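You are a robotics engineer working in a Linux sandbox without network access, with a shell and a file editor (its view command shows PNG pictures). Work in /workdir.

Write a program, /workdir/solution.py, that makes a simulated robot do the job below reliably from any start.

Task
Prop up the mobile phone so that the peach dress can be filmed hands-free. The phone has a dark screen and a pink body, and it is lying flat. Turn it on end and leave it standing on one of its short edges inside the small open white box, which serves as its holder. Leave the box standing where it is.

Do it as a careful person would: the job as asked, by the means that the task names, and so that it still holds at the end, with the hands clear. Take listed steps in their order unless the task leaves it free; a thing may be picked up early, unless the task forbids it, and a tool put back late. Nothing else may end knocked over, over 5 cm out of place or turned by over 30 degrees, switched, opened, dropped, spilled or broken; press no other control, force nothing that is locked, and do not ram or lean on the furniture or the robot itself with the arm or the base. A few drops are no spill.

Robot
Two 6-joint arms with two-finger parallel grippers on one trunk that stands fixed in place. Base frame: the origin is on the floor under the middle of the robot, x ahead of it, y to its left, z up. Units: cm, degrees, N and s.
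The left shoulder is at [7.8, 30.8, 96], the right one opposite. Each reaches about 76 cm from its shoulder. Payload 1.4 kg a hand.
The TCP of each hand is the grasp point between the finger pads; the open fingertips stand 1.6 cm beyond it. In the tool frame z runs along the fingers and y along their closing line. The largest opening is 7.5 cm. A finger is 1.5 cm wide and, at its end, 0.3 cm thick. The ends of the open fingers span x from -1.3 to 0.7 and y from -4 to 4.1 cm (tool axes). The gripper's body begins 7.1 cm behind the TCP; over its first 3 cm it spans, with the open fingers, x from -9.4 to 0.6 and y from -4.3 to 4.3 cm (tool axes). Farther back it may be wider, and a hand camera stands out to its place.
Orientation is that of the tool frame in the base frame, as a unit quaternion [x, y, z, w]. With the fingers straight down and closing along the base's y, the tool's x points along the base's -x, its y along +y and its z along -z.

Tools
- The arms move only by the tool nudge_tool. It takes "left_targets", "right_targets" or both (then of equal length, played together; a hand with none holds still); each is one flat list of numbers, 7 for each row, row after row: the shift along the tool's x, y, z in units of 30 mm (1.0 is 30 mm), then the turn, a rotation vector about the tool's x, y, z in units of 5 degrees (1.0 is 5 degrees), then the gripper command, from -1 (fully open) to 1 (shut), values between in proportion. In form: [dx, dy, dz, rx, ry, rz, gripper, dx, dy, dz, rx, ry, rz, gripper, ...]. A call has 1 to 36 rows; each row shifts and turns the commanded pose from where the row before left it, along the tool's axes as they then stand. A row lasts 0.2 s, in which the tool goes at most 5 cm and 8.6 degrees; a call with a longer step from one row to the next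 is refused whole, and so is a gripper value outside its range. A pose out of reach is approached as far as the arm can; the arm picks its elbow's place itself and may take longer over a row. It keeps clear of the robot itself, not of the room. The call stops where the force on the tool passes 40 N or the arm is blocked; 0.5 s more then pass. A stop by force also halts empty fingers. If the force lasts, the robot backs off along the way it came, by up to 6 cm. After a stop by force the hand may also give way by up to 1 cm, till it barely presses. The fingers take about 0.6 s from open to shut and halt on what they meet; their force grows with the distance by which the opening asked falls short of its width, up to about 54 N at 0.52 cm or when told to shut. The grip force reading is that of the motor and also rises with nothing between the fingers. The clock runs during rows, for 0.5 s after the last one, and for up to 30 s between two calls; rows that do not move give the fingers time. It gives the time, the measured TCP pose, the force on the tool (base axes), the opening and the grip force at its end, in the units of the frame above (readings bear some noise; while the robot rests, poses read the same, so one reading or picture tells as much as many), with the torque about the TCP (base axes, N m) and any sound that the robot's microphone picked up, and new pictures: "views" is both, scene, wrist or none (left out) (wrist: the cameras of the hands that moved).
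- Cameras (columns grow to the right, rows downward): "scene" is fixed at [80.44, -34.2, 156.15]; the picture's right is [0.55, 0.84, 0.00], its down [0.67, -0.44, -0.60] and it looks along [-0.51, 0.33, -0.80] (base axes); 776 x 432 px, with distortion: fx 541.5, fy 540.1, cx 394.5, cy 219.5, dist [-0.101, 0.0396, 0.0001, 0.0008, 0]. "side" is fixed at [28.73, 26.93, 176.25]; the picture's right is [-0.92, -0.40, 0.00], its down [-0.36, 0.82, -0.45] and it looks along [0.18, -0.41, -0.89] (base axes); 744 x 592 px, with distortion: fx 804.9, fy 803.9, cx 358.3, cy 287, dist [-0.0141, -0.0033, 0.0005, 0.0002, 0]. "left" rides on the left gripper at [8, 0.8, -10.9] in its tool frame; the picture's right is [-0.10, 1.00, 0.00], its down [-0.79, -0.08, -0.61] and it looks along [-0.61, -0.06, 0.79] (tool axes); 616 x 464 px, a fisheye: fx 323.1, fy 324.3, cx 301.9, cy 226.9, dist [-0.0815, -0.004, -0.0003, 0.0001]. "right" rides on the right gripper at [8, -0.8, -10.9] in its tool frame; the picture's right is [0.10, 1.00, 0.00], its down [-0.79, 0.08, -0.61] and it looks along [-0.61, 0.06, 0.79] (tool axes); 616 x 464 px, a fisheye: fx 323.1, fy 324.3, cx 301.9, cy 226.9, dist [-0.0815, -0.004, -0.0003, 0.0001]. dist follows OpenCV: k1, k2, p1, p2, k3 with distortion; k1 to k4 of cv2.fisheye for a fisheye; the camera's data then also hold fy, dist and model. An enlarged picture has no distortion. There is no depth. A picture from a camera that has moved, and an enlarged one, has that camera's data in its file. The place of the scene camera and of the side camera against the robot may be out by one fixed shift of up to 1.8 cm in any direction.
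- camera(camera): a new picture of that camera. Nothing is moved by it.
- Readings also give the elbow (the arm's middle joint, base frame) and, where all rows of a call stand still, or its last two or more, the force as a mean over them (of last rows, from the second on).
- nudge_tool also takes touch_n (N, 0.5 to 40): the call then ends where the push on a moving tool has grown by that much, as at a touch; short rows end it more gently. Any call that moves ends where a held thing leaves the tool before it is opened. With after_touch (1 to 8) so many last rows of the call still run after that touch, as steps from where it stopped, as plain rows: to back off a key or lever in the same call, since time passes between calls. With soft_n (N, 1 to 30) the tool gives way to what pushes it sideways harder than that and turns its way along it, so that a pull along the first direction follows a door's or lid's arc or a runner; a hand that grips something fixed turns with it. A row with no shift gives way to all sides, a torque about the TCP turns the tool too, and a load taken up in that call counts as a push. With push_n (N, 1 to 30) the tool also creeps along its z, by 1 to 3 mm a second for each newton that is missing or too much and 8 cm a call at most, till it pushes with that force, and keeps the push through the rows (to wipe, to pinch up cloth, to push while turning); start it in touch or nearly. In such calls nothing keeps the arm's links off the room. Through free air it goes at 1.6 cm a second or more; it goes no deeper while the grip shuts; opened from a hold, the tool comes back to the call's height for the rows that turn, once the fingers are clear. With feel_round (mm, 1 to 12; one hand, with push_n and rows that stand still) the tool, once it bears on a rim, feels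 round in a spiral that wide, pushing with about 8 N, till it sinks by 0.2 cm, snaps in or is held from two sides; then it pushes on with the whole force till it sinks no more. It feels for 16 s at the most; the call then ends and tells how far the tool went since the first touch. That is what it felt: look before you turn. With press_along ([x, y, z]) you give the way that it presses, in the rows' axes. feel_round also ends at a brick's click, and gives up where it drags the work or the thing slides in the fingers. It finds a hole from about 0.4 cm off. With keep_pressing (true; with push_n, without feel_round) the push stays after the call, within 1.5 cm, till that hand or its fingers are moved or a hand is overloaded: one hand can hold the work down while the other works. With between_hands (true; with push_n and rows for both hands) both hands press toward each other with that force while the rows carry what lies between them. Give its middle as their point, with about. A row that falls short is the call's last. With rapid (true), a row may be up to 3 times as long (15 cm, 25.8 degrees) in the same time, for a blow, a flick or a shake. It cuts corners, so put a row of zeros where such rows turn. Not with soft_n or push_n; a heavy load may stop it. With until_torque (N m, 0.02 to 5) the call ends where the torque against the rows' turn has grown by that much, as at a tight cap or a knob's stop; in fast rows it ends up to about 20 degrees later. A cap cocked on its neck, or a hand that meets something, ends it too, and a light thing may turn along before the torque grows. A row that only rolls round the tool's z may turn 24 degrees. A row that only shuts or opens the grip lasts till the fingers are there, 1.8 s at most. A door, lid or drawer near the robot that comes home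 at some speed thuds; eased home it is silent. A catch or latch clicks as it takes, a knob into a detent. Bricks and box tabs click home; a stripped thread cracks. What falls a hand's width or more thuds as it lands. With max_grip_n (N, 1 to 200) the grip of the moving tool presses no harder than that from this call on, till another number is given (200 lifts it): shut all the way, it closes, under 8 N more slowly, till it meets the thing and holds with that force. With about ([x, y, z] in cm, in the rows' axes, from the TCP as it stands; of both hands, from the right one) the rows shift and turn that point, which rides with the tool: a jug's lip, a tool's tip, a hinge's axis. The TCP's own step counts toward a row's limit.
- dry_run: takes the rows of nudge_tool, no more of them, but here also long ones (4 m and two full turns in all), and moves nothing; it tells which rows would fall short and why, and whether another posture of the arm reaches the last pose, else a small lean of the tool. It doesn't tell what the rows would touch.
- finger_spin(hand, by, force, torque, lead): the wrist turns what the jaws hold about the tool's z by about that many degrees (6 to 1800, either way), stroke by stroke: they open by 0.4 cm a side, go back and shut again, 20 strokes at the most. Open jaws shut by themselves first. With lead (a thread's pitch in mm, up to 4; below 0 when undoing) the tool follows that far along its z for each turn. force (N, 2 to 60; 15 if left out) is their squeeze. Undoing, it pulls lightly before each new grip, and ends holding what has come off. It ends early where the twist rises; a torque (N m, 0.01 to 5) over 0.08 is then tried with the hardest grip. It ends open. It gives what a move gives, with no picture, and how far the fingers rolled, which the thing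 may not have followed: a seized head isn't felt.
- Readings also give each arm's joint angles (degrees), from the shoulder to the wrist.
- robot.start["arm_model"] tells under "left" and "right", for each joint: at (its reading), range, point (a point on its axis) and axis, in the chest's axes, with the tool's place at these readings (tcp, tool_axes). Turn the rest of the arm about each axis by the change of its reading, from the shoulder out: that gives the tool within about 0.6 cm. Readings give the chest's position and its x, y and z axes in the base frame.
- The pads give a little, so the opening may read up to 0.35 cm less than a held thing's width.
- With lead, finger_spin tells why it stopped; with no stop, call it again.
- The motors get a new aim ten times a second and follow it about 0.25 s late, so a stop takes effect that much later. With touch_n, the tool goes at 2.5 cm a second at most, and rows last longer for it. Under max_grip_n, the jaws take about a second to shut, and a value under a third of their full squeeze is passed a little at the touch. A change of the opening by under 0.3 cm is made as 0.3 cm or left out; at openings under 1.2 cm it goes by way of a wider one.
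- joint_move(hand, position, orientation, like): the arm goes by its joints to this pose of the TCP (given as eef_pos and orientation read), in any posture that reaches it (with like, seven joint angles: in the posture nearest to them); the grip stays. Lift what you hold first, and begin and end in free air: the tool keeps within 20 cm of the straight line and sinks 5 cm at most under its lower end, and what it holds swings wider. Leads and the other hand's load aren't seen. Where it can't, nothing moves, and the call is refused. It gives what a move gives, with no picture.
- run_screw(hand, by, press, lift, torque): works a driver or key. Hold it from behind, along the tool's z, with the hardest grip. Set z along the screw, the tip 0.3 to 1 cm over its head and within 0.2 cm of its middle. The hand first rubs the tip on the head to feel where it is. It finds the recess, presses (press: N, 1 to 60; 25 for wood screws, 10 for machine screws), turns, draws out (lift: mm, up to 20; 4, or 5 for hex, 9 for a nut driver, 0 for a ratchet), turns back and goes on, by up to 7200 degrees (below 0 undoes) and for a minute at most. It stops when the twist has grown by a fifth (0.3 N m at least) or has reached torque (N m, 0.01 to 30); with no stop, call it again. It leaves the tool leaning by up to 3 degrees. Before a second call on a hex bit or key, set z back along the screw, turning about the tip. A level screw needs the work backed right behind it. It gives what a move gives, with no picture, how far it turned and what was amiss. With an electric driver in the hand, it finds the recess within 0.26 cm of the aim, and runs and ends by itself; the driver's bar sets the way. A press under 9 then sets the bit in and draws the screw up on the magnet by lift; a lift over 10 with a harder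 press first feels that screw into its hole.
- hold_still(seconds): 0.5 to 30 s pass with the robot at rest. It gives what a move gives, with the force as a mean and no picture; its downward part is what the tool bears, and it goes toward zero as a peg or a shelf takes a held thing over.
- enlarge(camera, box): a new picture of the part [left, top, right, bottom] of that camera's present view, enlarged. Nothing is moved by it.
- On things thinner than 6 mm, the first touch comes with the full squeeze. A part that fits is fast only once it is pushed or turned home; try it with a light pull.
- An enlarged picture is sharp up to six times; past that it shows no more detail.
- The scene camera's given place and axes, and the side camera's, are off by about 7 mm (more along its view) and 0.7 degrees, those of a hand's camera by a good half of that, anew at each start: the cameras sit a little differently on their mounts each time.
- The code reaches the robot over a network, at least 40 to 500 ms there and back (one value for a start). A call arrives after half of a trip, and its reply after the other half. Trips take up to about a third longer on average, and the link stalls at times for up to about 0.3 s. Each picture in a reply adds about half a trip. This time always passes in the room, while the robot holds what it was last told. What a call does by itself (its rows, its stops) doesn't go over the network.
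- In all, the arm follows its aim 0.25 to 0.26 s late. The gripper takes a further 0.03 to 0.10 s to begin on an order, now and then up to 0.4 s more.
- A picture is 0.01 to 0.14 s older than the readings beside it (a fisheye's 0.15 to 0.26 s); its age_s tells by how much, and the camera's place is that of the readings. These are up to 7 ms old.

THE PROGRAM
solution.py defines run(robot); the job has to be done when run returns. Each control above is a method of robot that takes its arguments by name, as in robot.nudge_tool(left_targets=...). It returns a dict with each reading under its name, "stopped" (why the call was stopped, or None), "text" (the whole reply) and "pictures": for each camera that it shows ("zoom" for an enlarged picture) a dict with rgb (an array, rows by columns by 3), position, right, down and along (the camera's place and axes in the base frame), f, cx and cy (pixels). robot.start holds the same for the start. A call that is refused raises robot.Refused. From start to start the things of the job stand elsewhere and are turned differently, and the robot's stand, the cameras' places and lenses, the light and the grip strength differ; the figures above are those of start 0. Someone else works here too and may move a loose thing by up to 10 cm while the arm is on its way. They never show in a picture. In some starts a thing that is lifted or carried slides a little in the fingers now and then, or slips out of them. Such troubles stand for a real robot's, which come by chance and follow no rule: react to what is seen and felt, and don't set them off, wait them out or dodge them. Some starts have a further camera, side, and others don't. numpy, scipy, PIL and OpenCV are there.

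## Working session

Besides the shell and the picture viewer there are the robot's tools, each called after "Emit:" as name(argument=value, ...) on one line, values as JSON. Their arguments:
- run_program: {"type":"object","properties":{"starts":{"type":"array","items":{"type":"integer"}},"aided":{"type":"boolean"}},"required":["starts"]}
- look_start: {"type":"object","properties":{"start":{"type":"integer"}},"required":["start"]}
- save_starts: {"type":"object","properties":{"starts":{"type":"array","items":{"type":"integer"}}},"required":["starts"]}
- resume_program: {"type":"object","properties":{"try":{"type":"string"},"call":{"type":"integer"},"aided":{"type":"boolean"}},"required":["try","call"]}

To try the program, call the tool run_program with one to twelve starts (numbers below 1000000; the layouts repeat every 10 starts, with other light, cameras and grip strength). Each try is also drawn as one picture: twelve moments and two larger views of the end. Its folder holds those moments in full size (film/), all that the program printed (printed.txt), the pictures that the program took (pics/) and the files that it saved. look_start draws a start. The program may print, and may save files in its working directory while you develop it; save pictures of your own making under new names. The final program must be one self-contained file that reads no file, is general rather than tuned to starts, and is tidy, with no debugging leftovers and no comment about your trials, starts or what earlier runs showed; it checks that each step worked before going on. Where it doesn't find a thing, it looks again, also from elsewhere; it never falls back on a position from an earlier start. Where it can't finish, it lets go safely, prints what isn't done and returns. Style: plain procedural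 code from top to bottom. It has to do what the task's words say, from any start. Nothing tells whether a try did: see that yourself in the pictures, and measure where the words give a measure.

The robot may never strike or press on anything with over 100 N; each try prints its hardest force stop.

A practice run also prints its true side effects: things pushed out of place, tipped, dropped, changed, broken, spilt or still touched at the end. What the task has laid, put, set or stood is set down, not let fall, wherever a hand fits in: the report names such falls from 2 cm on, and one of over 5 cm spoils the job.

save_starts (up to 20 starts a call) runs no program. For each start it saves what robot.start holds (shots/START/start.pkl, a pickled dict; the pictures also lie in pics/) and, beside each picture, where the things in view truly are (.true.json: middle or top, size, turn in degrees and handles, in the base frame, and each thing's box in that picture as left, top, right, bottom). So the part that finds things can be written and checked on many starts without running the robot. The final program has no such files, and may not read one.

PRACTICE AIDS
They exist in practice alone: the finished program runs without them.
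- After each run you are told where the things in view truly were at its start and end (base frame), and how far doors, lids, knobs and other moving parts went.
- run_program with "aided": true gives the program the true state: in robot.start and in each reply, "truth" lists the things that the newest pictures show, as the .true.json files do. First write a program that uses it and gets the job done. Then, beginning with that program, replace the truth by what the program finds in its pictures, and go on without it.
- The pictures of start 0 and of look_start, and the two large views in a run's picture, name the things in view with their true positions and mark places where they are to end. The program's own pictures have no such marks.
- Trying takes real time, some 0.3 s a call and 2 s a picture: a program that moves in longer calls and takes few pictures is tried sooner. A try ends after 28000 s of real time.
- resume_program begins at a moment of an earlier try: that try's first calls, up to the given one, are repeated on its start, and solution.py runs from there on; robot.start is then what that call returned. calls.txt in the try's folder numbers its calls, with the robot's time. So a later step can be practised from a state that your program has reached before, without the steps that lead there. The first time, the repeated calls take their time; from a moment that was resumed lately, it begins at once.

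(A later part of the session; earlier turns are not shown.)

View /workdir/runs/040_start121/film.png

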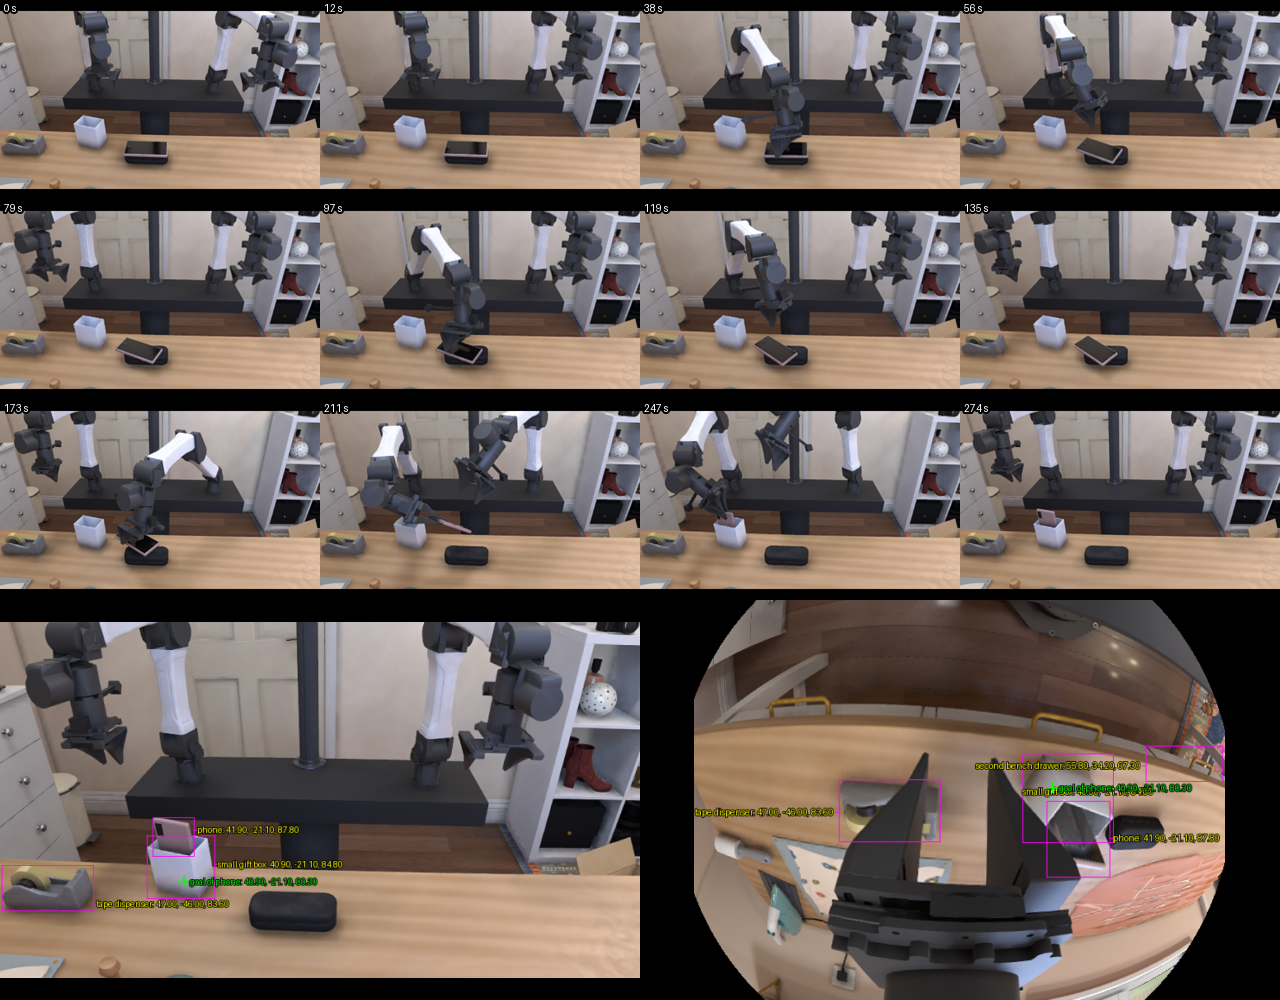

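View /workdir/runs/040_start122/film.png

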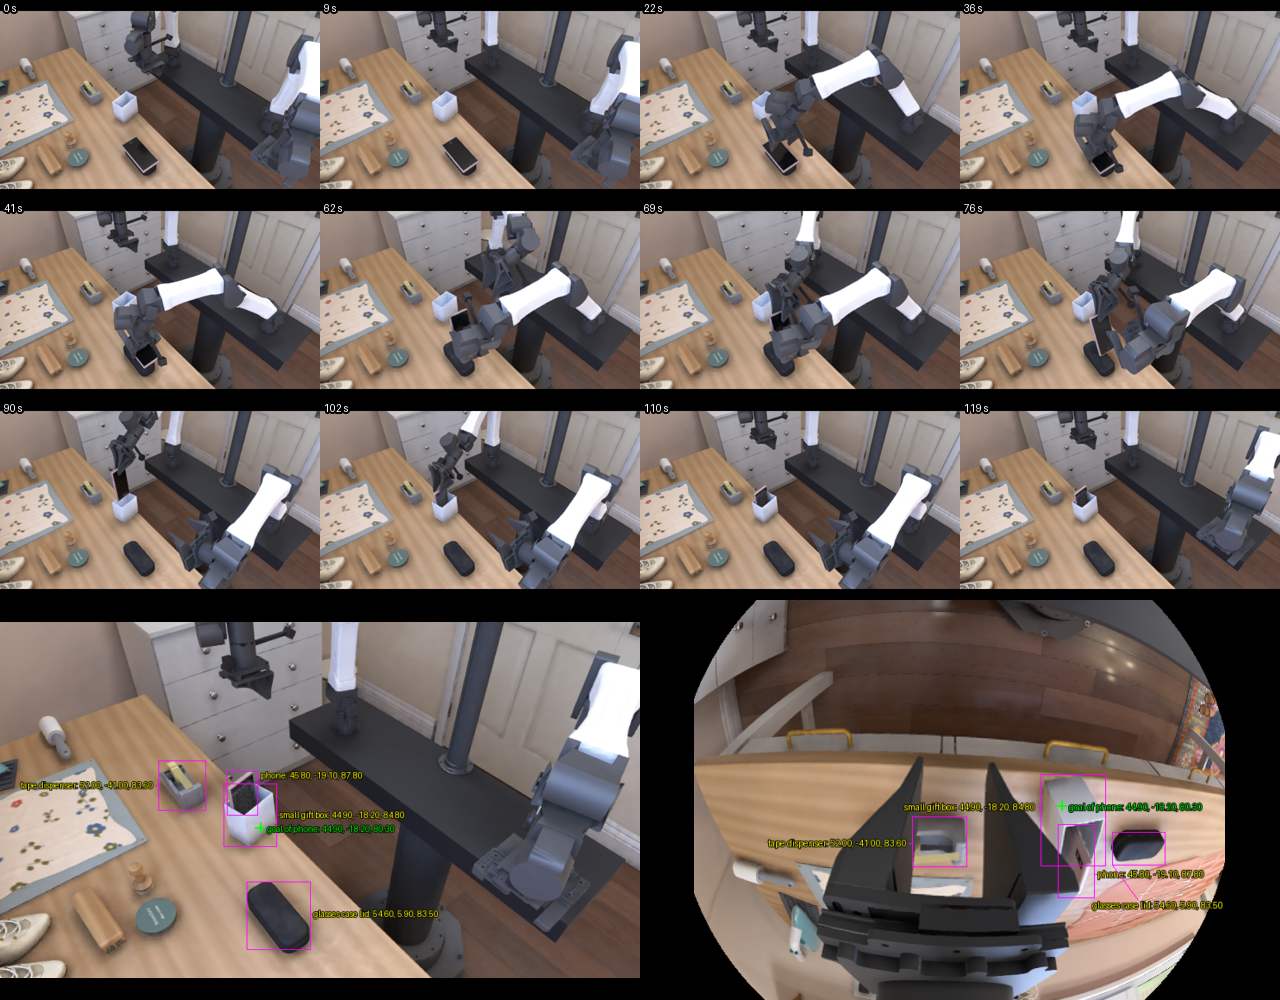

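View /workdir/runs/040_start117/film.png

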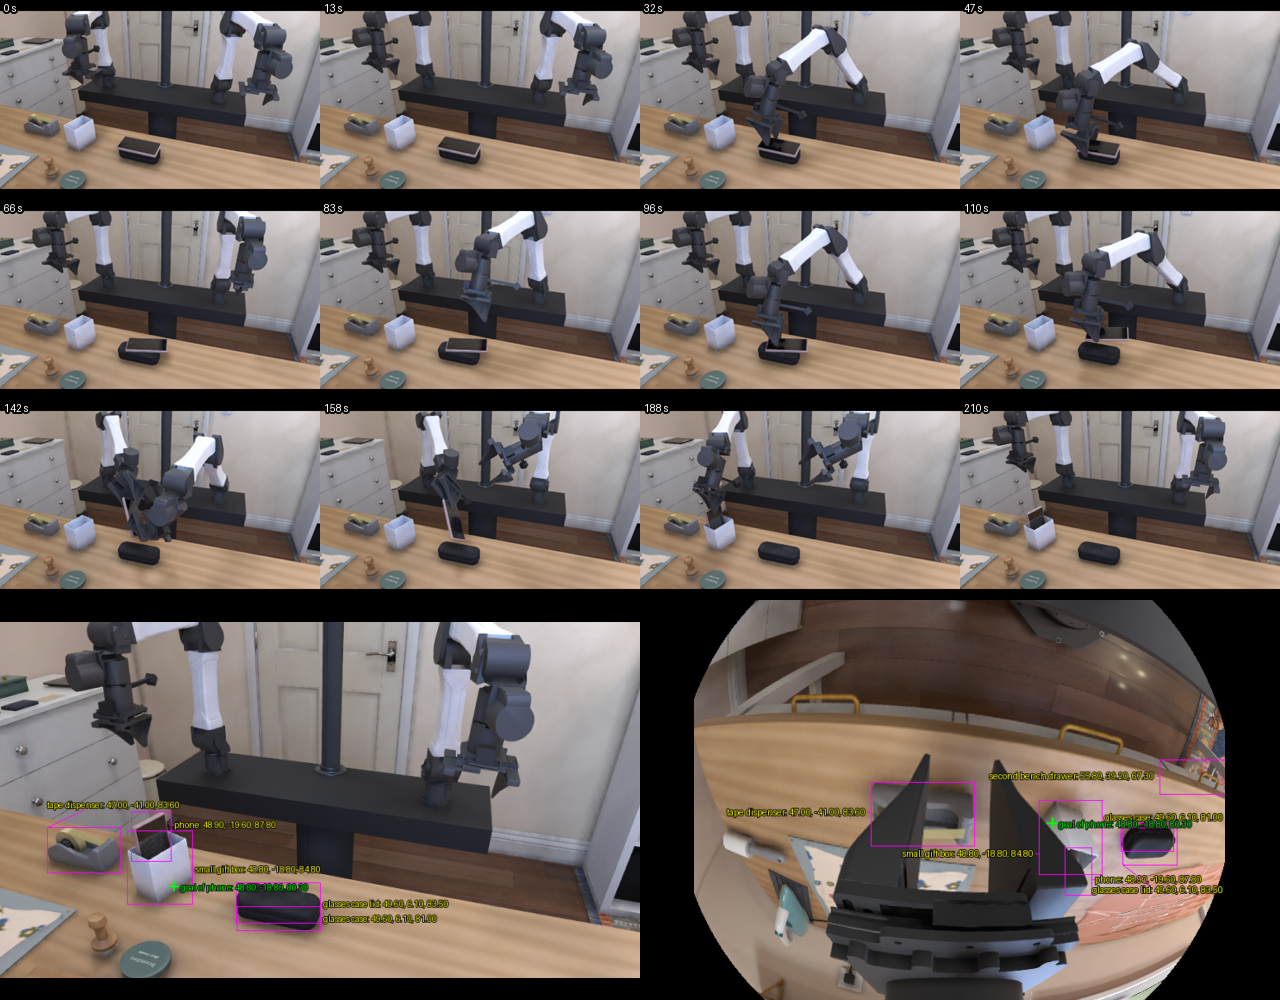

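View /workdir/runs/040_start118/film.png

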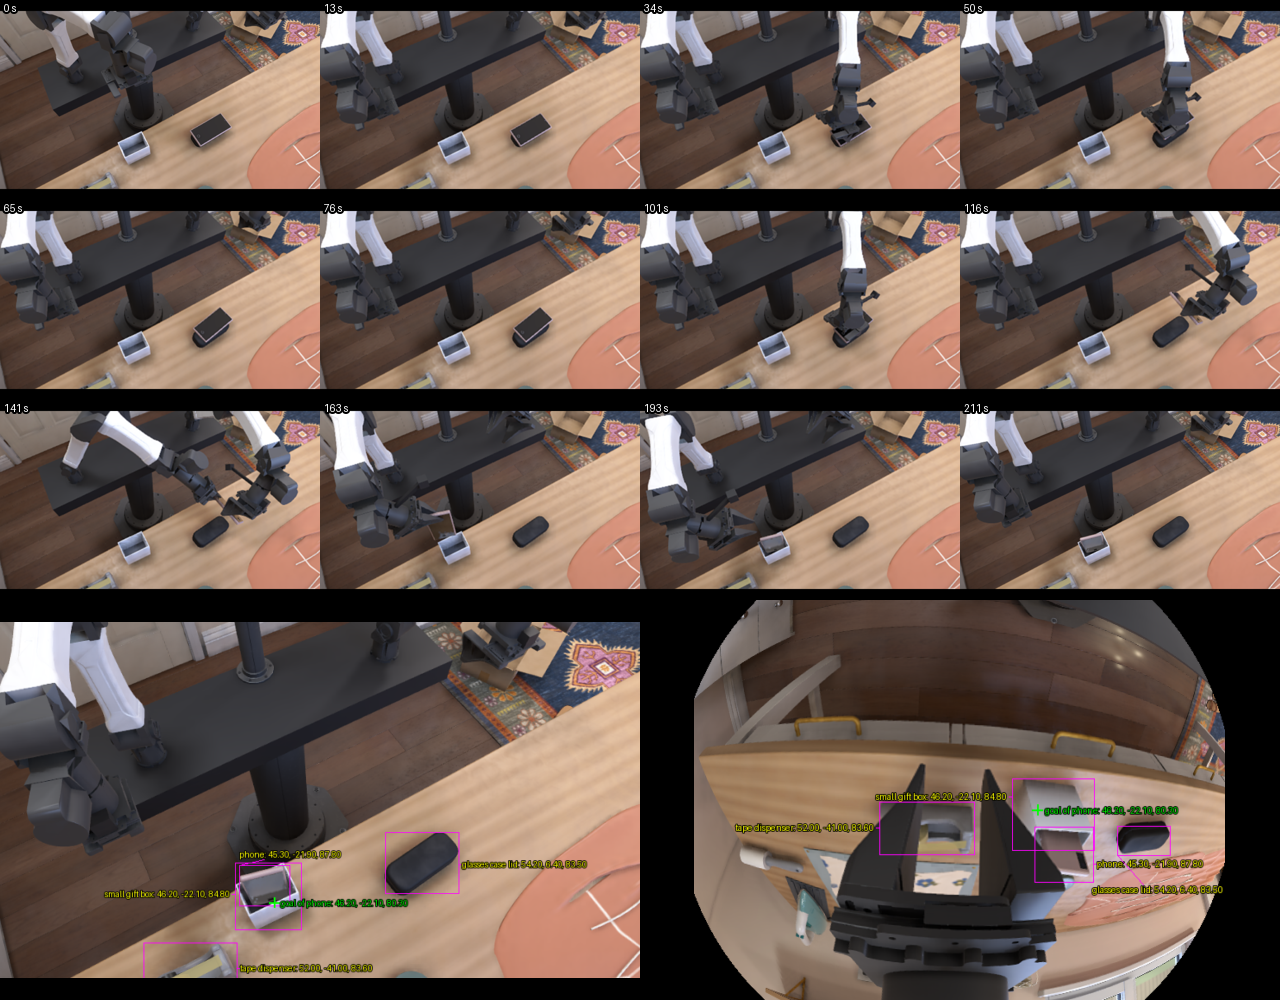

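```bash
cd /workdir; python3 - <<'E'
import glob,cv2,numpy as np
ims=[]
for s in range(111,123):
    f=sorted(glob.glob(f'runs/040_start{s}/film/*.png'))[-1]
    im=cv2.resize(cv2.imread(f),(480,270),interpolation=cv2.INTER_AREA)
    cv2.putText(im,str(s),(5,20),0,0.7,(0,255,255),2);ims.append(im)
cv2.imwrite('/workdir/dev/ends040.png',np.vstack([np.hstack(ims[i:i+3]) for i in range(0,12,3)]))
E
```

```text
(no output)
```

View /workdir/dev/ends040.png

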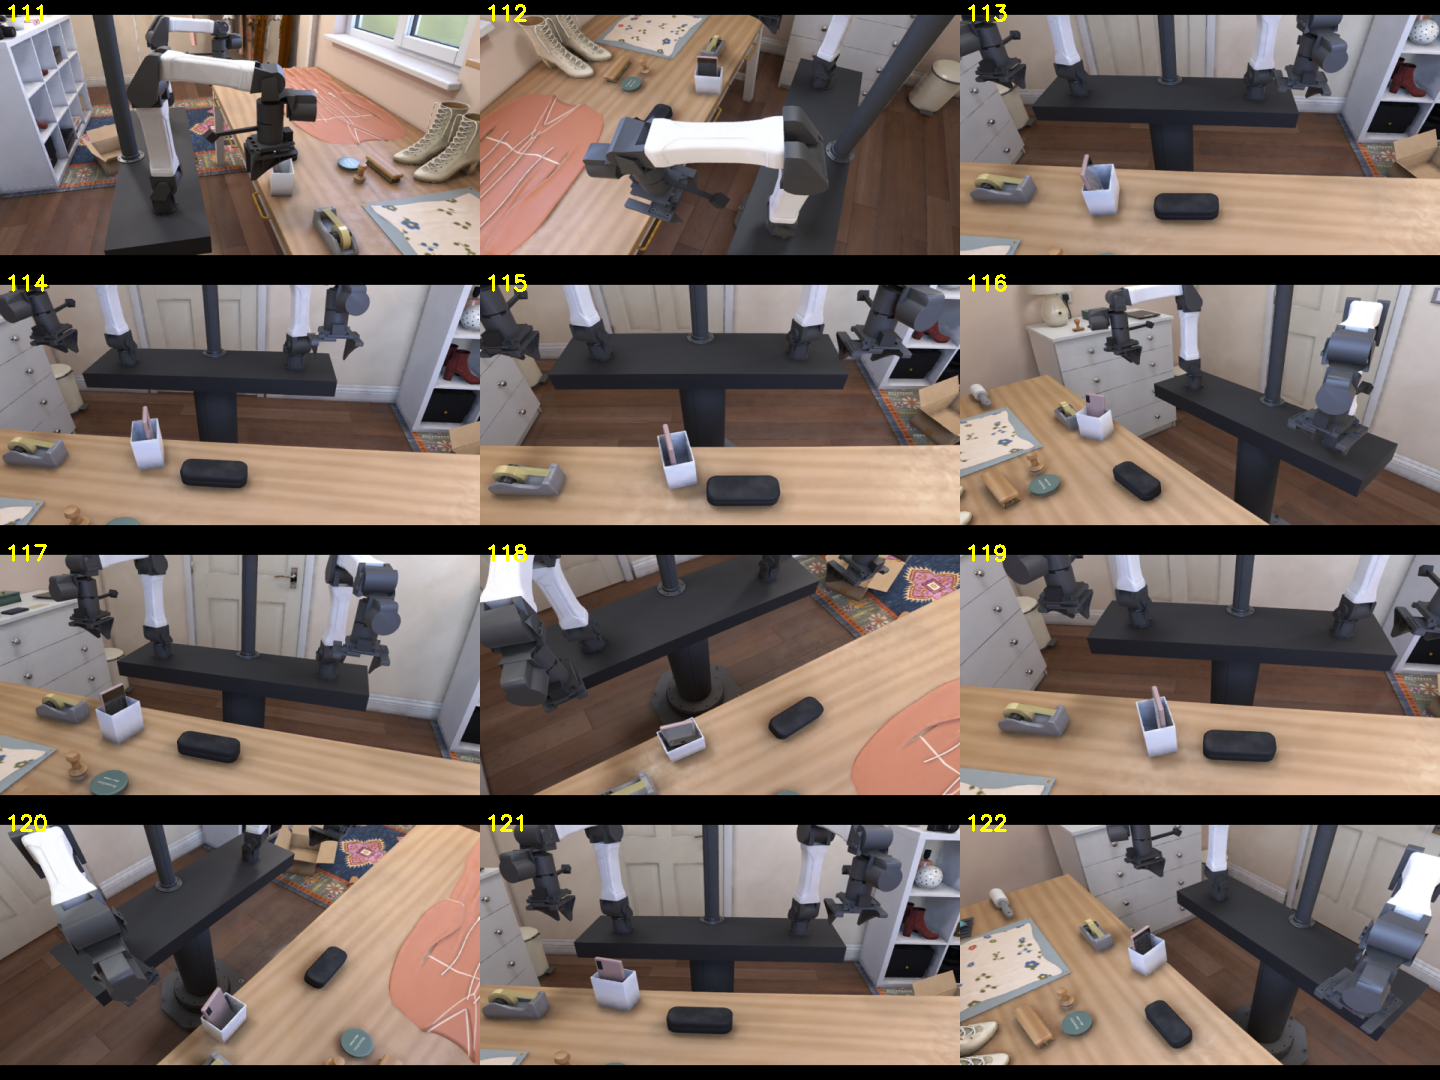

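Emit:
run_program(starts=[123,124,125,126,127,128,129,130,131,132,133,134], aided=false)

```text
start 123: the program ran to its end; ended at 168 s after 91 calls; force stops 0; side effects: none; picture: runs/041_start123/film.png
truly, at the start (base frame, cm): phone middle [54.0, 11.0, 84.6], turned -90.0 degrees; small gift box top [52.6, -9.2, 80.3], turned -81.0 degrees; small gift box middle [52.6, -9.2, 84.8], turned -81.0 degrees; record key middle [54.0, 5.2, 85.2], slid to -0.0 (shut 0.0, open 0.2); tape dispenser middle [52.0, -36.0, 83.6], turned -90.0 degrees; glasses case lid middle [54.0, 11.0, 83.5], turned to -0.0 degrees (shut 0.0, open 105.0); glasses case middle [54.0, 11.0, 81.0], turned -90.0 degrees
truly, at the end (base frame, cm): phone middle [53.0, -10.2, 87.8], turned 134.0 degrees; small gift box top [52.6, -9.2, 80.3], turned -81.0 degrees; tape dispenser middle [52.0, -36.0, 83.6], turned -90.0 degrees; glasses case lid middle [54.2, 11.0, 83.5], turned to -0.0 degrees (shut 0.0, open 105.0); small gift box middle [52.6, -9.2, 84.8], turned -81.0 degrees; glasses case middle [54.2, 11.0, 81.0], turned -90.0 degrees; record key middle [52.9, -9.6, 82.0], slid to -0.0 (shut 0.0, open 0.2)
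truly, parts that move: record key slides from 0 (shut) to 2 (open) mm: -0 at the start, -0 to -0 on the way, -0 at the end; glasses case lid turns from 0 (shut) to 105 (open) degrees: -0 at the start, -0 to -0 on the way, -0 at the end; second bench drawer slides from 0 (shut) to 340 (open) mm: 0 at the start, 0 to 0 on the way, 0 at the end; third bench drawer slides from 0 (shut) to 340 (open) mm: -0 at the start, -0 to -0 on the way, -0 at the end
The phone stands in the box.

start 124: the program ran to its end; ended at 135 s after 93 calls; force stops 0; side effects: none; picture: runs/041_start124/film.png
truly, at the start (base frame, cm): phone middle [59.0, 11.0, 84.6], turned -90.0 degrees; small gift box top [52.8, -6.4, 80.3], turned 109.0 degrees; small gift box middle [52.8, -6.4, 84.8], turned 109.0 degrees; glasses case lid middle [59.0, 11.0, 83.5], turned to -0.0 degrees (shut 0.0, open 105.0); record key middle [59.0, 5.2, 85.2], slid to -0.0 (shut 0.0, open 0.2); glasses case middle [59.0, 11.0, 81.0], turned -90.0 degrees
truly, at the end (base frame, cm): phone middle [53.0, -5.2, 87.8], turned -86.0 degrees; small gift box top [52.8, -6.4, 80.3], turned 109.0 degrees; tape dispenser middle [57.0, -36.0, 83.6], turned -90.0 degrees; small gift box middle [52.8, -6.4, 84.8], turned 109.0 degrees
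truly, parts that move: glasses case lid turns from 0 (shut) to 105 (open) degrees: -0 at the start, -0 to -0 on the way, -0 at the end; record key slides from 0 (shut) to 2 (open) mm: -0 at the start, -0 to -0 on the way, -0 at the end; second bench drawer slides from 0 (shut) to 340 (open) mm: 0 at the start, 0 to 0 on the way, 0 at the end; third bench drawer slides from 0 (shut) to 340 (open) mm: -0 at the start, -0 to -0 on the way, -0 at the end
The phone stands in the box.

start 125: the program ran to its end; ended at 155 s after 86 calls; force stops 0; side effects: none; picture: runs/041_start125/film.png
truly, at the start (base frame, cm): phone middle [54.0, 11.0, 84.6], turned -90.0 degrees; small gift box top [47.6, -2.8, 80.3], turned 105.0 degrees; small gift box middle [47.6, -2.8, 84.8], turned 105.0 degrees; glasses case lid middle [54.0, 11.0, 83.5], turned to -0.0 degrees (shut 0.0, open 105.0); record key middle [54.0, 5.2, 85.2], slid to -0.0 (shut 0.0, open 0.2); glasses case middle [54.0, 11.0, 81.0], turned -90.0 degrees; tape dispenser middle [52.0, -36.0, 83.6], turned -90.0 degrees
truly, at the end (base frame, cm): phone middle [48.3, -3.5, 87.8], turned -80.0 degrees; small gift box top [47.6, -2.8, 80.3], turned 105.0 degrees; tape dispenser middle [52.0, -36.0, 83.6], turned -90.0 degrees; glasses case lid middle [54.2, 11.1, 83.5], turned to 0.0 degrees (shut 0.0, open 105.0); glasses case middle [54.2, 11.1, 81.0], turned -90.0 degrees; small gift box middle [47.6, -2.8, 84.8], turned 105.0 degrees
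truly, parts that move: glasses case lid turns from 0 (shut) to 105 (open) degrees: -0 at the start, -0 to -0 on the way, 0 at the end; record key slides from 0 (shut) to 2 (open) mm: -0 at the start, -0 to -0 on the way, -0 at the end; third bench drawer slides from 0 (shut) to 340 (open) mm: -0 at the start, -0 to -0 on the way, -0 at the end; second bench drawer slides from 0 (shut) to 340 (open) mm: 0 at the start, 0 to 0 on the way, 0 at the end
The phone stands in the box.

start 126: the program ran to its end; ended at 131 s after 86 calls; force stops 0; side effects: none; picture: runs/041_start126/film.png
truly, at the start (base frame, cm): phone middle [54.0, 1.0, 84.6], turned -90.0 degrees; small gift box top [49.1, -30.4, 80.3], turned 26.0 degrees; small gift box middle [49.1, -30.4, 84.8], turned 26.0 degrees; record key middle [54.0, -4.8, 85.2], slid to -0.0 (shut 0.0, open 0.2); tape dispenser middle [52.0, -46.0, 83.6], turned -90.0 degrees; glasses case lid middle [54.0, 1.0, 83.5], turned to -0.0 degrees (shut 0.0, open 105.0); glasses case middle [54.0, 1.0, 81.0], turned -90.0 degrees; polish dauber middle [72.0, -23.0, 83.7], turned -90.0 degrees; third bench drawer middle [60.8, -16.3, 67.3], slid to -0.0 (shut 0.0, open 34.0); second bench drawer middle [60.8, 34.2, 67.3], slid to 0.0 (shut 0.0, open 34.0)
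truly, at the end (base frame, cm): phone middle [48.4, -31.2, 87.8], turned 28.0 degrees; small gift box top [49.1, -30.4, 80.3], turned 26.0 degrees; small gift box middle [49.1, -30.4, 84.8], turned 26.0 degrees; tape dispenser middle [52.0, -46.0, 83.6], turned -90.0 degrees
truly, parts that move: record key slides from 0 (shut) to 2 (open) mm: -0 at the start, -0 to -0 on the way, -0 at the end; glasses case lid turns from 0 (shut) to 105 (open) degrees: -0 at the start, -0 to -0 on the way, 0 at the end; third bench drawer slides from 0 (shut) to 340 (open) mm: -0 at the start, -0 to -0 on the way, -0 at the end; second bench drawer slides from 0 (shut) to 340 (open) mm: 0 at the start, 0 to 0 on the way, 0 at the end
The phone stands in the box.

start 127: the program ran to its end; ended at 143 s after 83 calls; force stops 0; side effects: none; picture: runs/041_start127/film.png
truly, at the start (base frame, cm): phone middle [49.0, 6.0, 84.6], turned -90.0 degrees; small gift box top [48.8, -18.8, 80.3], turned 75.0 degrees; small gift box middle [48.8, -18.8, 84.8], turned 75.0 degrees; tape dispenser middle [47.0, -41.0, 83.6], turned -90.0 degrees; record key middle [49.0, 0.2, 85.2], slid to -0.0 (shut 0.0, open 0.2); glasses case lid middle [49.0, 6.0, 83.5], turned to -0.0 degrees (shut 0.0, open 105.0); glasses case middle [49.0, 6.0, 81.0], turned -90.0 degrees; polish dauber middle [67.0, -18.0, 83.7], turned -90.0 degrees; third bench drawer middle [55.8, -11.3, 67.3], slid to -0.0 (shut 0.0, open 34.0); polish lid middle [68.0, -9.0, 81.5], turned -90.0 degrees; polish tin middle [68.0, -9.0, 80.8], turned -90.0 degrees; second bench drawer middle [55.8, 39.2, 67.3], slid to 0.0 (shut 0.0, open 34.0)
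truly, at the end (base frame, cm): phone middle [48.8, -19.7, 87.8], turned 85.0 degrees; small gift box top [48.8, -18.8, 80.3], turned 75.0 degrees; tape dispenser middle [47.0, -41.0, 83.6], turned -90.0 degrees; small gift box middle [48.8, -18.8, 84.8], turned 75.0 degrees; record key middle [48.9, -19.1, 82.0], slid to -0.0 (shut 0.0, open 0.2); glasses case lid middle [49.0, 6.0, 83.5], turned to -0.0 degrees (shut 0.0, open 105.0); glasses case middle [49.0, 6.0, 81.0], turned -90.0 degrees; second bench drawer middle [55.8, 39.2, 67.3], slid to 0.0 (shut 0.0, open 34.0)
truly, parts that move: record key slides from 0 (shut) to 2 (open) mm: -0 at the start, -0 to -0 on the way, -0 at the end; glasses case lid turns from 0 (shut) to 105 (open) degrees: -0 at the start, -0 to -0 on the way, -0 at the end; third bench drawer slides from 0 (shut) to 340 (open) mm: -0 at the start, -0 to -0 on the way, -0 at the end; second bench drawer slides from 0 (shut) to 340 (open) mm: 0 at the start, 0 to 0 on the way, 0 at the end
The phone stands in the box.

start 128: the program ran to its end; ended at 137 s after 91 calls; force stops 0; side effects: none; picture: runs/041_start128/film.png
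truly, at the start (base frame, cm): phone middle [54.0, 6.0, 84.6], turned -90.0 degrees; small gift box top [46.2, -22.1, 80.3], turned -3.0 degrees; small gift box middle [46.2, -22.1, 84.8], turned -3.0 degrees; tape dispenser middle [52.0, -41.0, 83.6], turned -90.0 degrees; record key middle [54.0, 0.2, 85.2], slid to -0.0 (shut 0.0, open 0.2); glasses case lid middle [54.0, 6.0, 83.5], turned to -0.0 degrees (shut 0.0, open 105.0); glasses case middle [54.0, 6.0, 81.0], turned -90.0 degrees; polish dauber middle [72.0, -18.0, 83.7], turned -90.0 degrees; third bench drawer middle [60.8, -11.3, 67.3], slid to -0.0 (shut 0.0, open 34.0)
truly, at the end (base frame, cm): phone middle [47.4, -21.9, 87.8], turned -20.0 degrees; small gift box top [46.3, -22.1, 80.3], turned -4.0 degrees; small gift box middle [46.3, -22.1, 84.8], turned -4.0 degrees; tape dispenser middle [52.0, -41.0, 83.6], turned -90.0 degrees; record key middle [46.8, -21.7, 82.0], slid to -0.0 (shut 0.0, open 0.2); glasses case lid middle [54.4, 6.0, 83.5], turned to -0.0 degrees (shut 0.0, open 105.0)
truly, parts that move: record key slides from 0 (shut) to 2 (open) mm: -0 at the start, -0 to -0 on the way, -0 at the end; glasses case lid turns from 0 (shut) to 105 (open) degrees: -0 at the start, -0 to -0 on the way, -0 at the end; third bench drawer slides from 0 (shut) to 340 (open) mm: -0 at the start, -0 to -0 on the way, -0 at the end; second bench drawer slides from 0 (shut) to 340 (open) mm: 0 at the start, 0 to 0 on the way, 0 at the end
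The phone stands in the box.

start 129: the program ran to its end; ended at 126 s after 91 calls; force stops 0; side effects: none; picture: runs/041_start129/film.png
truly, at the start (base frame, cm): phone middle [49.0, 1.0, 84.6], turned -90.0 degrees; small gift box top [48.0, -16.5, 80.3], turned 113.0 degrees; small gift box middle [48.0, -16.5, 84.8], turned 113.0 degrees; record key middle [49.0, -4.8, 85.2], slid to -0.0 (shut 0.0, open 0.2); glasses case lid middle [49.0, 1.0, 83.5], turned to -0.0 degrees (shut 0.0, open 105.0); glasses case middle [49.0, 1.0, 81.0], turned -90.0 degrees; tape dispenser middle [47.0, -46.0, 83.6], turned -90.0 degrees; second bench drawer middle [55.8, 34.2, 67.3], slid to 0.0 (shut 0.0, open 34.0); polish dauber middle [67.0, -23.0, 83.7], turned -90.0 degrees
truly, at the end (base frame, cm): phone middle [47.7, -14.5, 87.8], turned -67.0 degrees; small gift box top [48.0, -16.5, 80.3], turned 113.0 degrees; tape dispenser middle [47.0, -46.0, 83.6], turned -90.0 degrees; small gift box middle [48.0, -16.5, 84.8], turned 113.0 degrees; record key middle [48.3, -15.8, 82.1], slid to -0.0 (shut 0.0, open 0.2); second bench drawer middle [55.8, 34.2, 67.3], slid to 0.0 (shut 0.0, open 34.0)
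truly, parts that move: record key slides from 0 (shut) to 2 (open) mm: -0 at the start, -0 to -0 on the way, -0 at the end; glasses case lid turns from 0 (shut) to 105 (open) degrees: -0 at the start, -0 to -0 on the way, 0 at the end; second bench drawer slides from 0 (shut) to 340 (open) mm: 0 at the start, 0 to 0 on the way, 0 at the end; third bench drawer slides from 0 (shut) to 340 (open) mm: -0 at the start, -0 to -0 on the way, -0 at the end
The phone stands in the box.

start 130: the program ran to its end; ended at 158 s after 87 calls; force stops 0; side effects: none; picture: runs/041_start130/film.png
truly, at the start (base frame, cm): phone middle [54.0, 6.0, 84.6], turned -90.0 degrees; small gift box top [44.9, -25.6, 80.3], turned -177.0 degrees; small gift box middle [44.9, -25.6, 84.8], turned -177.0 degrees; record key middle [54.0, 0.2, 85.2], slid to -0.0 (shut 0.0, open 0.2); tape dispenser middle [52.0, -41.0, 83.6], turned -90.0 degrees; glasses case lid middle [54.0, 6.0, 83.5], turned to -0.0 degrees (shut 0.0, open 105.0); glasses case middle [54.0, 6.0, 81.0], turned -90.0 degrees
truly, at the end (base frame, cm): phone middle [43.5, -25.4, 87.7], turned -5.0 degrees; small gift box top [44.8, -25.7, 80.3], turned -178.0 degrees; small gift box middle [44.8, -25.7, 84.8], turned -178.0 degrees; record key middle [45.3, -25.5, 82.2], slid to -0.0 (shut 0.0, open 0.2); tape dispenser middle [52.0, -41.0, 83.6], turned -90.0 degrees; glasses case lid middle [54.2, 6.1, 83.5], turned to -0.0 degrees (shut 0.0, open 105.0)
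truly, parts that move: record key slides from 0 (shut) to 2 (open) mm: -0 at the start, -0 to -0 on the way, -0 at the end; glasses case lid turns from 0 (shut) to 105 (open) degrees: -0 at the start, -0 to -0 on the way, -0 at the end; second bench drawer slides from 0 (shut) to 340 (open) mm: 0 at the start, 0 to 0 on the way, 0 at the end; third bench drawer slides from 0 (shut) to 340 (open) mm: -0 at the start, -0 to -0 on the way, -0 at the end
The phone stands in the box.

start 131: the program ran to its end; ended at 129 s after 91 calls; force stops 0; side effects: none; picture: runs/041_start131/film.png
truly, at the start (base frame, cm): phone middle [49.0, 1.0, 84.6], turned -90.0 degrees; small gift box top [40.9, -21.1, 80.3], turned 166.0 degrees; small gift box middle [40.9, -21.1, 84.8], turned 166.0 degrees; record key middle [49.0, -4.8, 85.2], slid to -0.0 (shut 0.0, open 0.2); glasses case lid middle [49.0, 1.0, 83.5], turned to -0.0 degrees (shut 0.0, open 105.0); tape dispenser middle [47.0, -46.0, 83.6], turned -90.0 degrees; glasses case middle [49.0, 1.0, 81.0], turned -90.0 degrees; polish dauber middle [67.0, -23.0, 83.7], turned -90.0 degrees; third bench drawer middle [55.8, -16.3, 67.3], slid to -0.0 (shut 0.0, open 34.0); polish lid middle [68.0, -14.0, 81.5], turned -90.0 degrees; polish tin middle [68.0, -14.0, 80.8], turned -90.0 degrees; second bench drawer middle [55.8, 34.2, 67.3], slid to 0.0 (shut 0.0, open 34.0)
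truly, at the end (base frame, cm): phone middle [39.0, -20.4, 87.8], turned -14.0 degrees; small gift box top [40.9, -21.1, 80.3], turned 166.0 degrees; small gift box middle [40.9, -21.1, 84.8], turned 166.0 degrees; record key middle [39.2, -20.5, 81.9], slid to -0.0 (shut 0.0, open 0.2); tape dispenser middle [47.0, -46.0, 83.6], turned -90.0 degrees; second bench drawer middle [55.8, 34.2, 67.3], slid to 0.0 (shut 0.0, open 34.0)
truly, parts that move: record key slides from 0 (shut) to 2 (open) mm: -0 at the start, -0 to -0 on the way, -0 at the end; glasses case lid turns from 0 (shut) to 105 (open) degrees: -0 at the start, -0 to -0 on the way, -0 at the end; third bench drawer slides from 0 (shut) to 340 (open) mm: -0 at the start, -0 to -0 on the way, -0 at the end; second bench drawer slides from 0 (shut) to 340 (open) mm: 0 at the start, 0 to 0 on the way, 0 at the end
The phone stands in the box.

start 132: the program ran to its end; ended at 146 s after 89 calls; force stops 0; side effects: none; picture: runs/041_start132/film.png
truly, at the start (base frame, cm): phone middle [54.0, 6.0, 84.6], turned -90.0 degrees; small gift box top [44.9, -18.2, 80.3], turned -76.0 degrees; small gift box middle [44.9, -18.2, 84.8], turned -76.0 degrees; tape dispenser middle [52.0, -41.0, 83.6], turned -90.0 degrees; record key middle [54.0, 0.2, 85.2], slid to -0.0 (shut 0.0, open 0.2); glasses case lid middle [54.0, 6.0, 83.5], turned to -0.0 degrees (shut 0.0, open 105.0); glasses case middle [54.0, 6.0, 81.0], turned -90.0 degrees; polish dauber middle [72.0, -18.0, 83.7], turned -90.0 degrees; third bench drawer middle [60.8, -11.3, 67.3], slid to -0.0 (shut 0.0, open 34.0)
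truly, at the end (base frame, cm): phone middle [45.6, -19.2, 87.8], turned -98.0 degrees; small gift box top [44.9, -18.2, 80.3], turned -76.0 degrees; small gift box middle [44.9, -18.2, 84.8], turned -76.0 degrees; tape dispenser middle [52.0, -41.0, 83.6], turned -90.0 degrees; record key middle [45.5, -18.7, 82.0], slid to -0.0 (shut 0.0, open 0.2); glasses case lid middle [54.2, 6.0, 83.5], turned to -0.0 degrees (shut 0.0, open 105.0)
truly, parts that move: record key slides from 0 (shut) to 2 (open) mm: -0 at the start, -0 to -0 on the way, -0 at the end; glasses case lid turns from 0 (shut) to 105 (open) degrees: -0 at the start, -0 to -0 on the way, -0 at the end; third bench drawer slides from 0 (shut) to 340 (open) mm: -0 at the start, -0 to -0 on the way, -0 at the end; second bench drawer slides from 0 (shut) to 340 (open) mm: 0 at the start, 0 to 0 on the way, 0 at the end
The phone stands in the box.

start 133: the program ran to its end; ended at 162 s after 87 calls; force stops 0; side effects: none; picture: runs/041_start133/film.png
truly, at the start (base frame, cm): phone middle [54.0, 11.0, 84.6], turned -90.0 degrees; small gift box top [52.6, -9.2, 80.3], turned -81.0 degrees; small gift box middle [52.6, -9.2, 84.8], turned -81.0 degrees; record key middle [54.0, 5.2, 85.2], slid to -0.0 (shut 0.0, open 0.2); glasses case lid middle [54.0, 11.0, 83.5], turned to -0.0 degrees (shut 0.0, open 105.0); glasses case middle [54.0, 11.0, 81.0], turned -90.0 degrees; tape dispenser middle [52.0, -36.0, 83.6], turned -90.0 degrees
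truly, at the end (base frame, cm): phone middle [53.3, -10.2, 87.8], turned 117.0 degrees; small gift box top [52.6, -9.2, 80.3], turned -81.0 degrees; tape dispenser middle [52.0, -36.0, 83.6], turned -90.0 degrees; glasses case lid middle [54.4, 11.1, 83.5], turned to -0.0 degrees (shut 0.0, open 105.0); small gift box middle [52.6, -9.2, 84.8], turned -81.0 degrees; record key middle [53.2, -9.6, 82.0], slid to -0.0 (shut 0.0, open 0.2); glasses case middle [54.4, 11.1, 81.0], turned -88.0 degrees
truly, parts that move: record key slides from 0 (shut) to 2 (open) mm: -0 at the start, -0 to -0 on the way, -0 at the end; glasses case lid turns from 0 (shut) to 105 (open) degrees: -0 at the start, -0 to -0 on the way, -0 at the end; third bench drawer slides from 0 (shut) to 340 (open) mm: -0 at the start, -0 to -0 on the way, -0 at the end; second bench drawer slides from 0 (shut) to 340 (open) mm: 0 at the start, 0 to 0 on the way, 0 at the end
The phone stands in the box.

start 134: the program ran to its end; ended at 138 s after 90 calls; force stops 0; side effects: none; picture: runs/041_start134/film.png
truly, at the start (base frame, cm): phone middle [59.0, 11.0, 84.6], turned -90.0 degrees; small gift box top [52.8, -6.4, 80.3], turned 109.0 degrees; small gift box middle [52.8, -6.4, 84.8], turned 109.0 degrees; record key middle [59.0, 5.2, 85.2], slid to -0.0 (shut 0.0, open 0.2); glasses case lid middle [59.0, 11.0, 83.5], turned to -0.0 degrees (shut 0.0, open 105.0); glasses case middle [59.0, 11.0, 81.0], turned -90.0 degrees; tape dispenser middle [57.0, -36.0, 83.6], turned -90.0 degrees
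truly, at the end (base frame, cm): phone middle [53.1, -5.3, 87.8], turned 112.0 degrees; tape dispenser middle [57.0, -36.0, 83.6], turned -90.0 degrees; small gift box middle [52.8, -6.4, 84.8], turned 109.0 degrees
truly, parts that move: record key slides from 0 (shut) to 2 (open) mm: -0 at the start, -0 to -0 on the way, -0 at the end; glasses case lid turns from 0 (shut) to 105 (open) degrees: -0 at the start, -0 to -0 on the way, -0 at the end; third bench drawer slides from 0 (shut) to 340 (open) mm: -0 at the start, -0 to -0 on the way, -0 at the end; second bench drawer slides from 0 (shut) to 340 (open) mm: 0 at the start, 0 to 0 on the way, 0 at the end
The phone stands in the box.
```

```bash
cd /workdir; python3 - <<'E'
import glob,cv2,numpy as np
ims=[]
for s in range(123,135):
    f=sorted(glob.glob(f'runs/041_start{s}/film/*.png'))[-1]
    im=cv2.resize(cv2.imread(f),(480,270),interpolation=cv2.INTER_AREA)
    cv2.putText(im,str(s),(5,20),0,0.7,(0,255,255),2);ims.append(im)
cv2.imwrite('/workdir/dev/ends041.png',np.vstack([np.hstack(ims[i:i+3]) for i in range(0,12,3)]))
E
cmp solution.py final.py && cmp solution.py runs/041_start134/solution.py && cmp solution.py runs/040_start111/solution.py && echo same; grep -n '#' solution.py | cut -c1-110; grep -n 'print(' solution.py
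```

```text
same
19:# Half sizes of the things, and heights in the room.
30:# The arms: link lengths, joint ranges and the jaws' full opening.
39:# What the planner chooses from: where along the phone and how tilted to grip it, and how to stand it in th
50:# ---------------------------------------------------------------- geometry
106:# ---------------------------------------------------------------- the arms' model
209:# ---------------------------------------------------------------- planning
399:# ---------------------------------------------------------------- pictures and edge models
630:# ---------------------------------------------------------------- moving
722:# ---------------------------------------------------------------- looking
928:# ---------------------------------------------------------------- the steps
1215:            print("The phone stands in the box.")
1231:    print("Not done: the phone does not stand in the box;", trouble + ".")
```

View /workdir/dev/ends041.png

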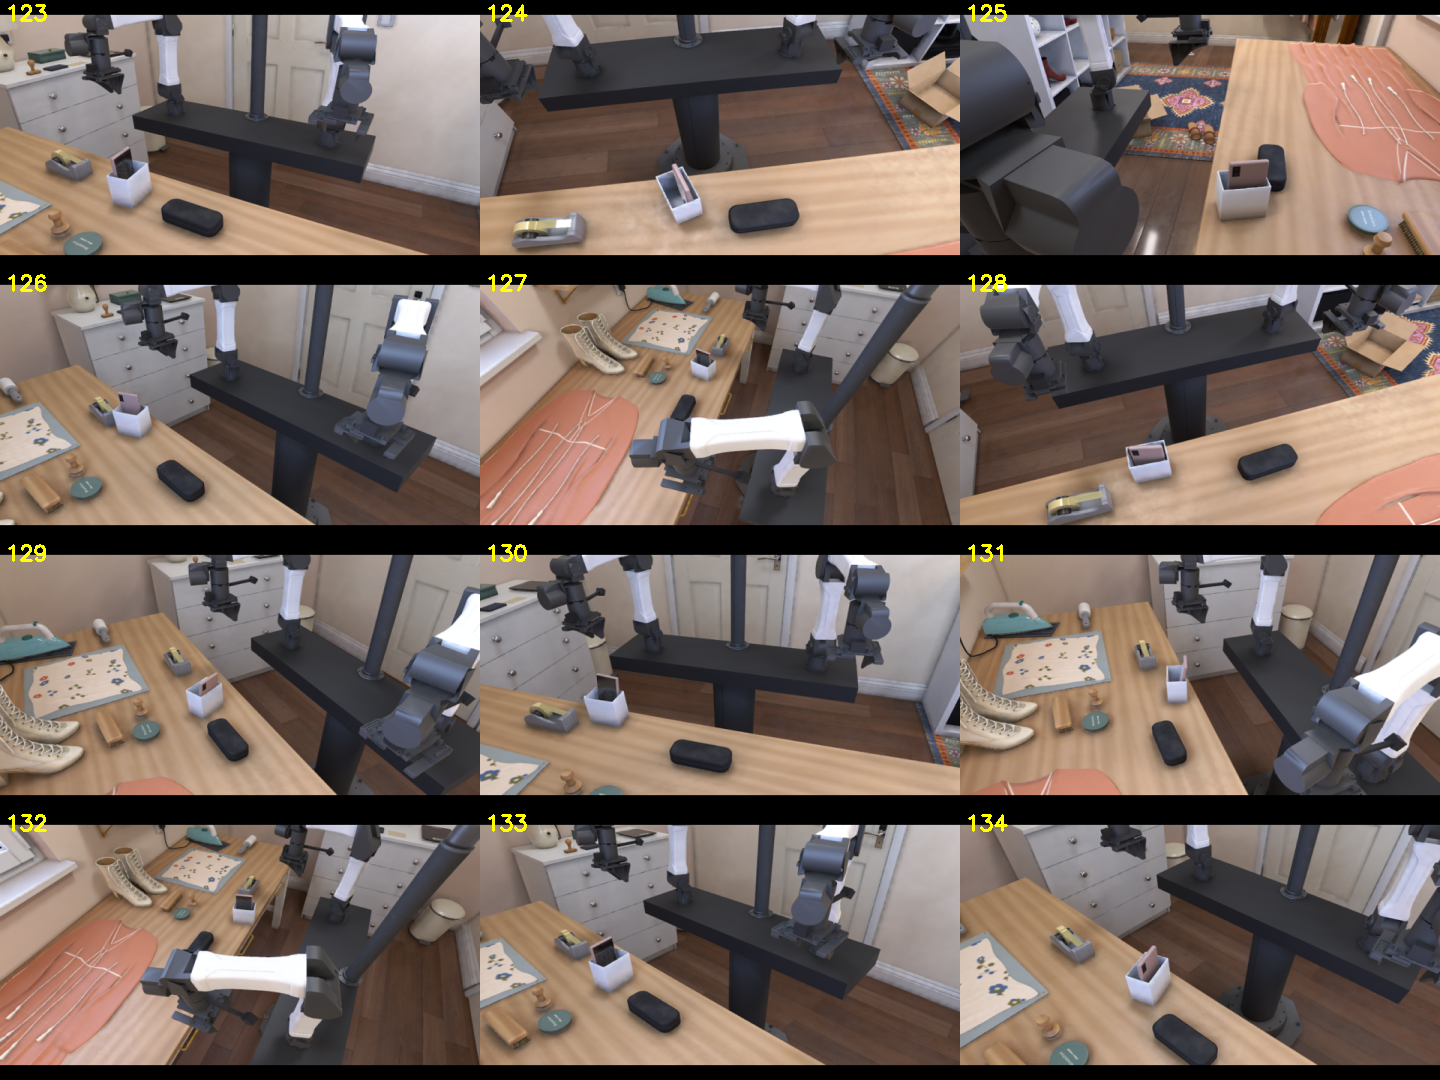

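```bash
cd /workdir; for d in runs/021_* runs/028_* runs/030_* runs/037_* runs/039_*; do n=$(grep -c 'left the' $d/log.txt); if ! grep -q 'stands in the box' $d/printed.txt || [ $n -gt 0 ]; then echo "$d slips=$n: $(tail -1 $d/printed.txt | cut -c1-140)"; fi; done
```

```text
runs/021_start44 slips=1: The phone stands in the box.
runs/028_start62 slips=2: The phone stands in the box.
runs/030_start67 slips=1: The phone stands in the box.
runs/030_start68 slips=1: The phone stands in the box.
runs/030_start70 slips=2: Not done: the phone does not stand in the box; the box or the phone is not in sight.
runs/037_start86 slips=2: The phone stands in the box.
runs/039_start92 slips=3: The phone stands in the box.
runs/039_start96 slips=1: The phone stands in the box.
```

```bash
cd /workdir; grep -n 'left the\|FAILED\| plan -\?[0-9]' runs/030_start70/log.txt | cut -c1-200 | head -14
```

```text
5:  0.0 plan 0.1 left [-1.  0.  0.] [ 0.98  0.   -0.17]
33: 51.2 stopped left stopped in row 9 (left hand): the held thing left the tool; the commanded pose is now the measured one
34: 52.3 FAILED the phone could not be passed to the other hand
44: 58.4 plan 1.3 left [-3.  0.  0.] [1. 0. 0.]
94:130.6 stopped left stopped in row 12 (left hand): the held thing left the tool; the commanded pose is now the measured one
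95:131.7 FAILED the phone could not be picked up
125:182.0 FAILED the box or the phone is not in sight
157:239.1 FAILED the box or the phone is not in sight
190:294.5 FAILED the box or the phone is not in sight
222:350.1 FAILED the box or the phone is not in sight
```

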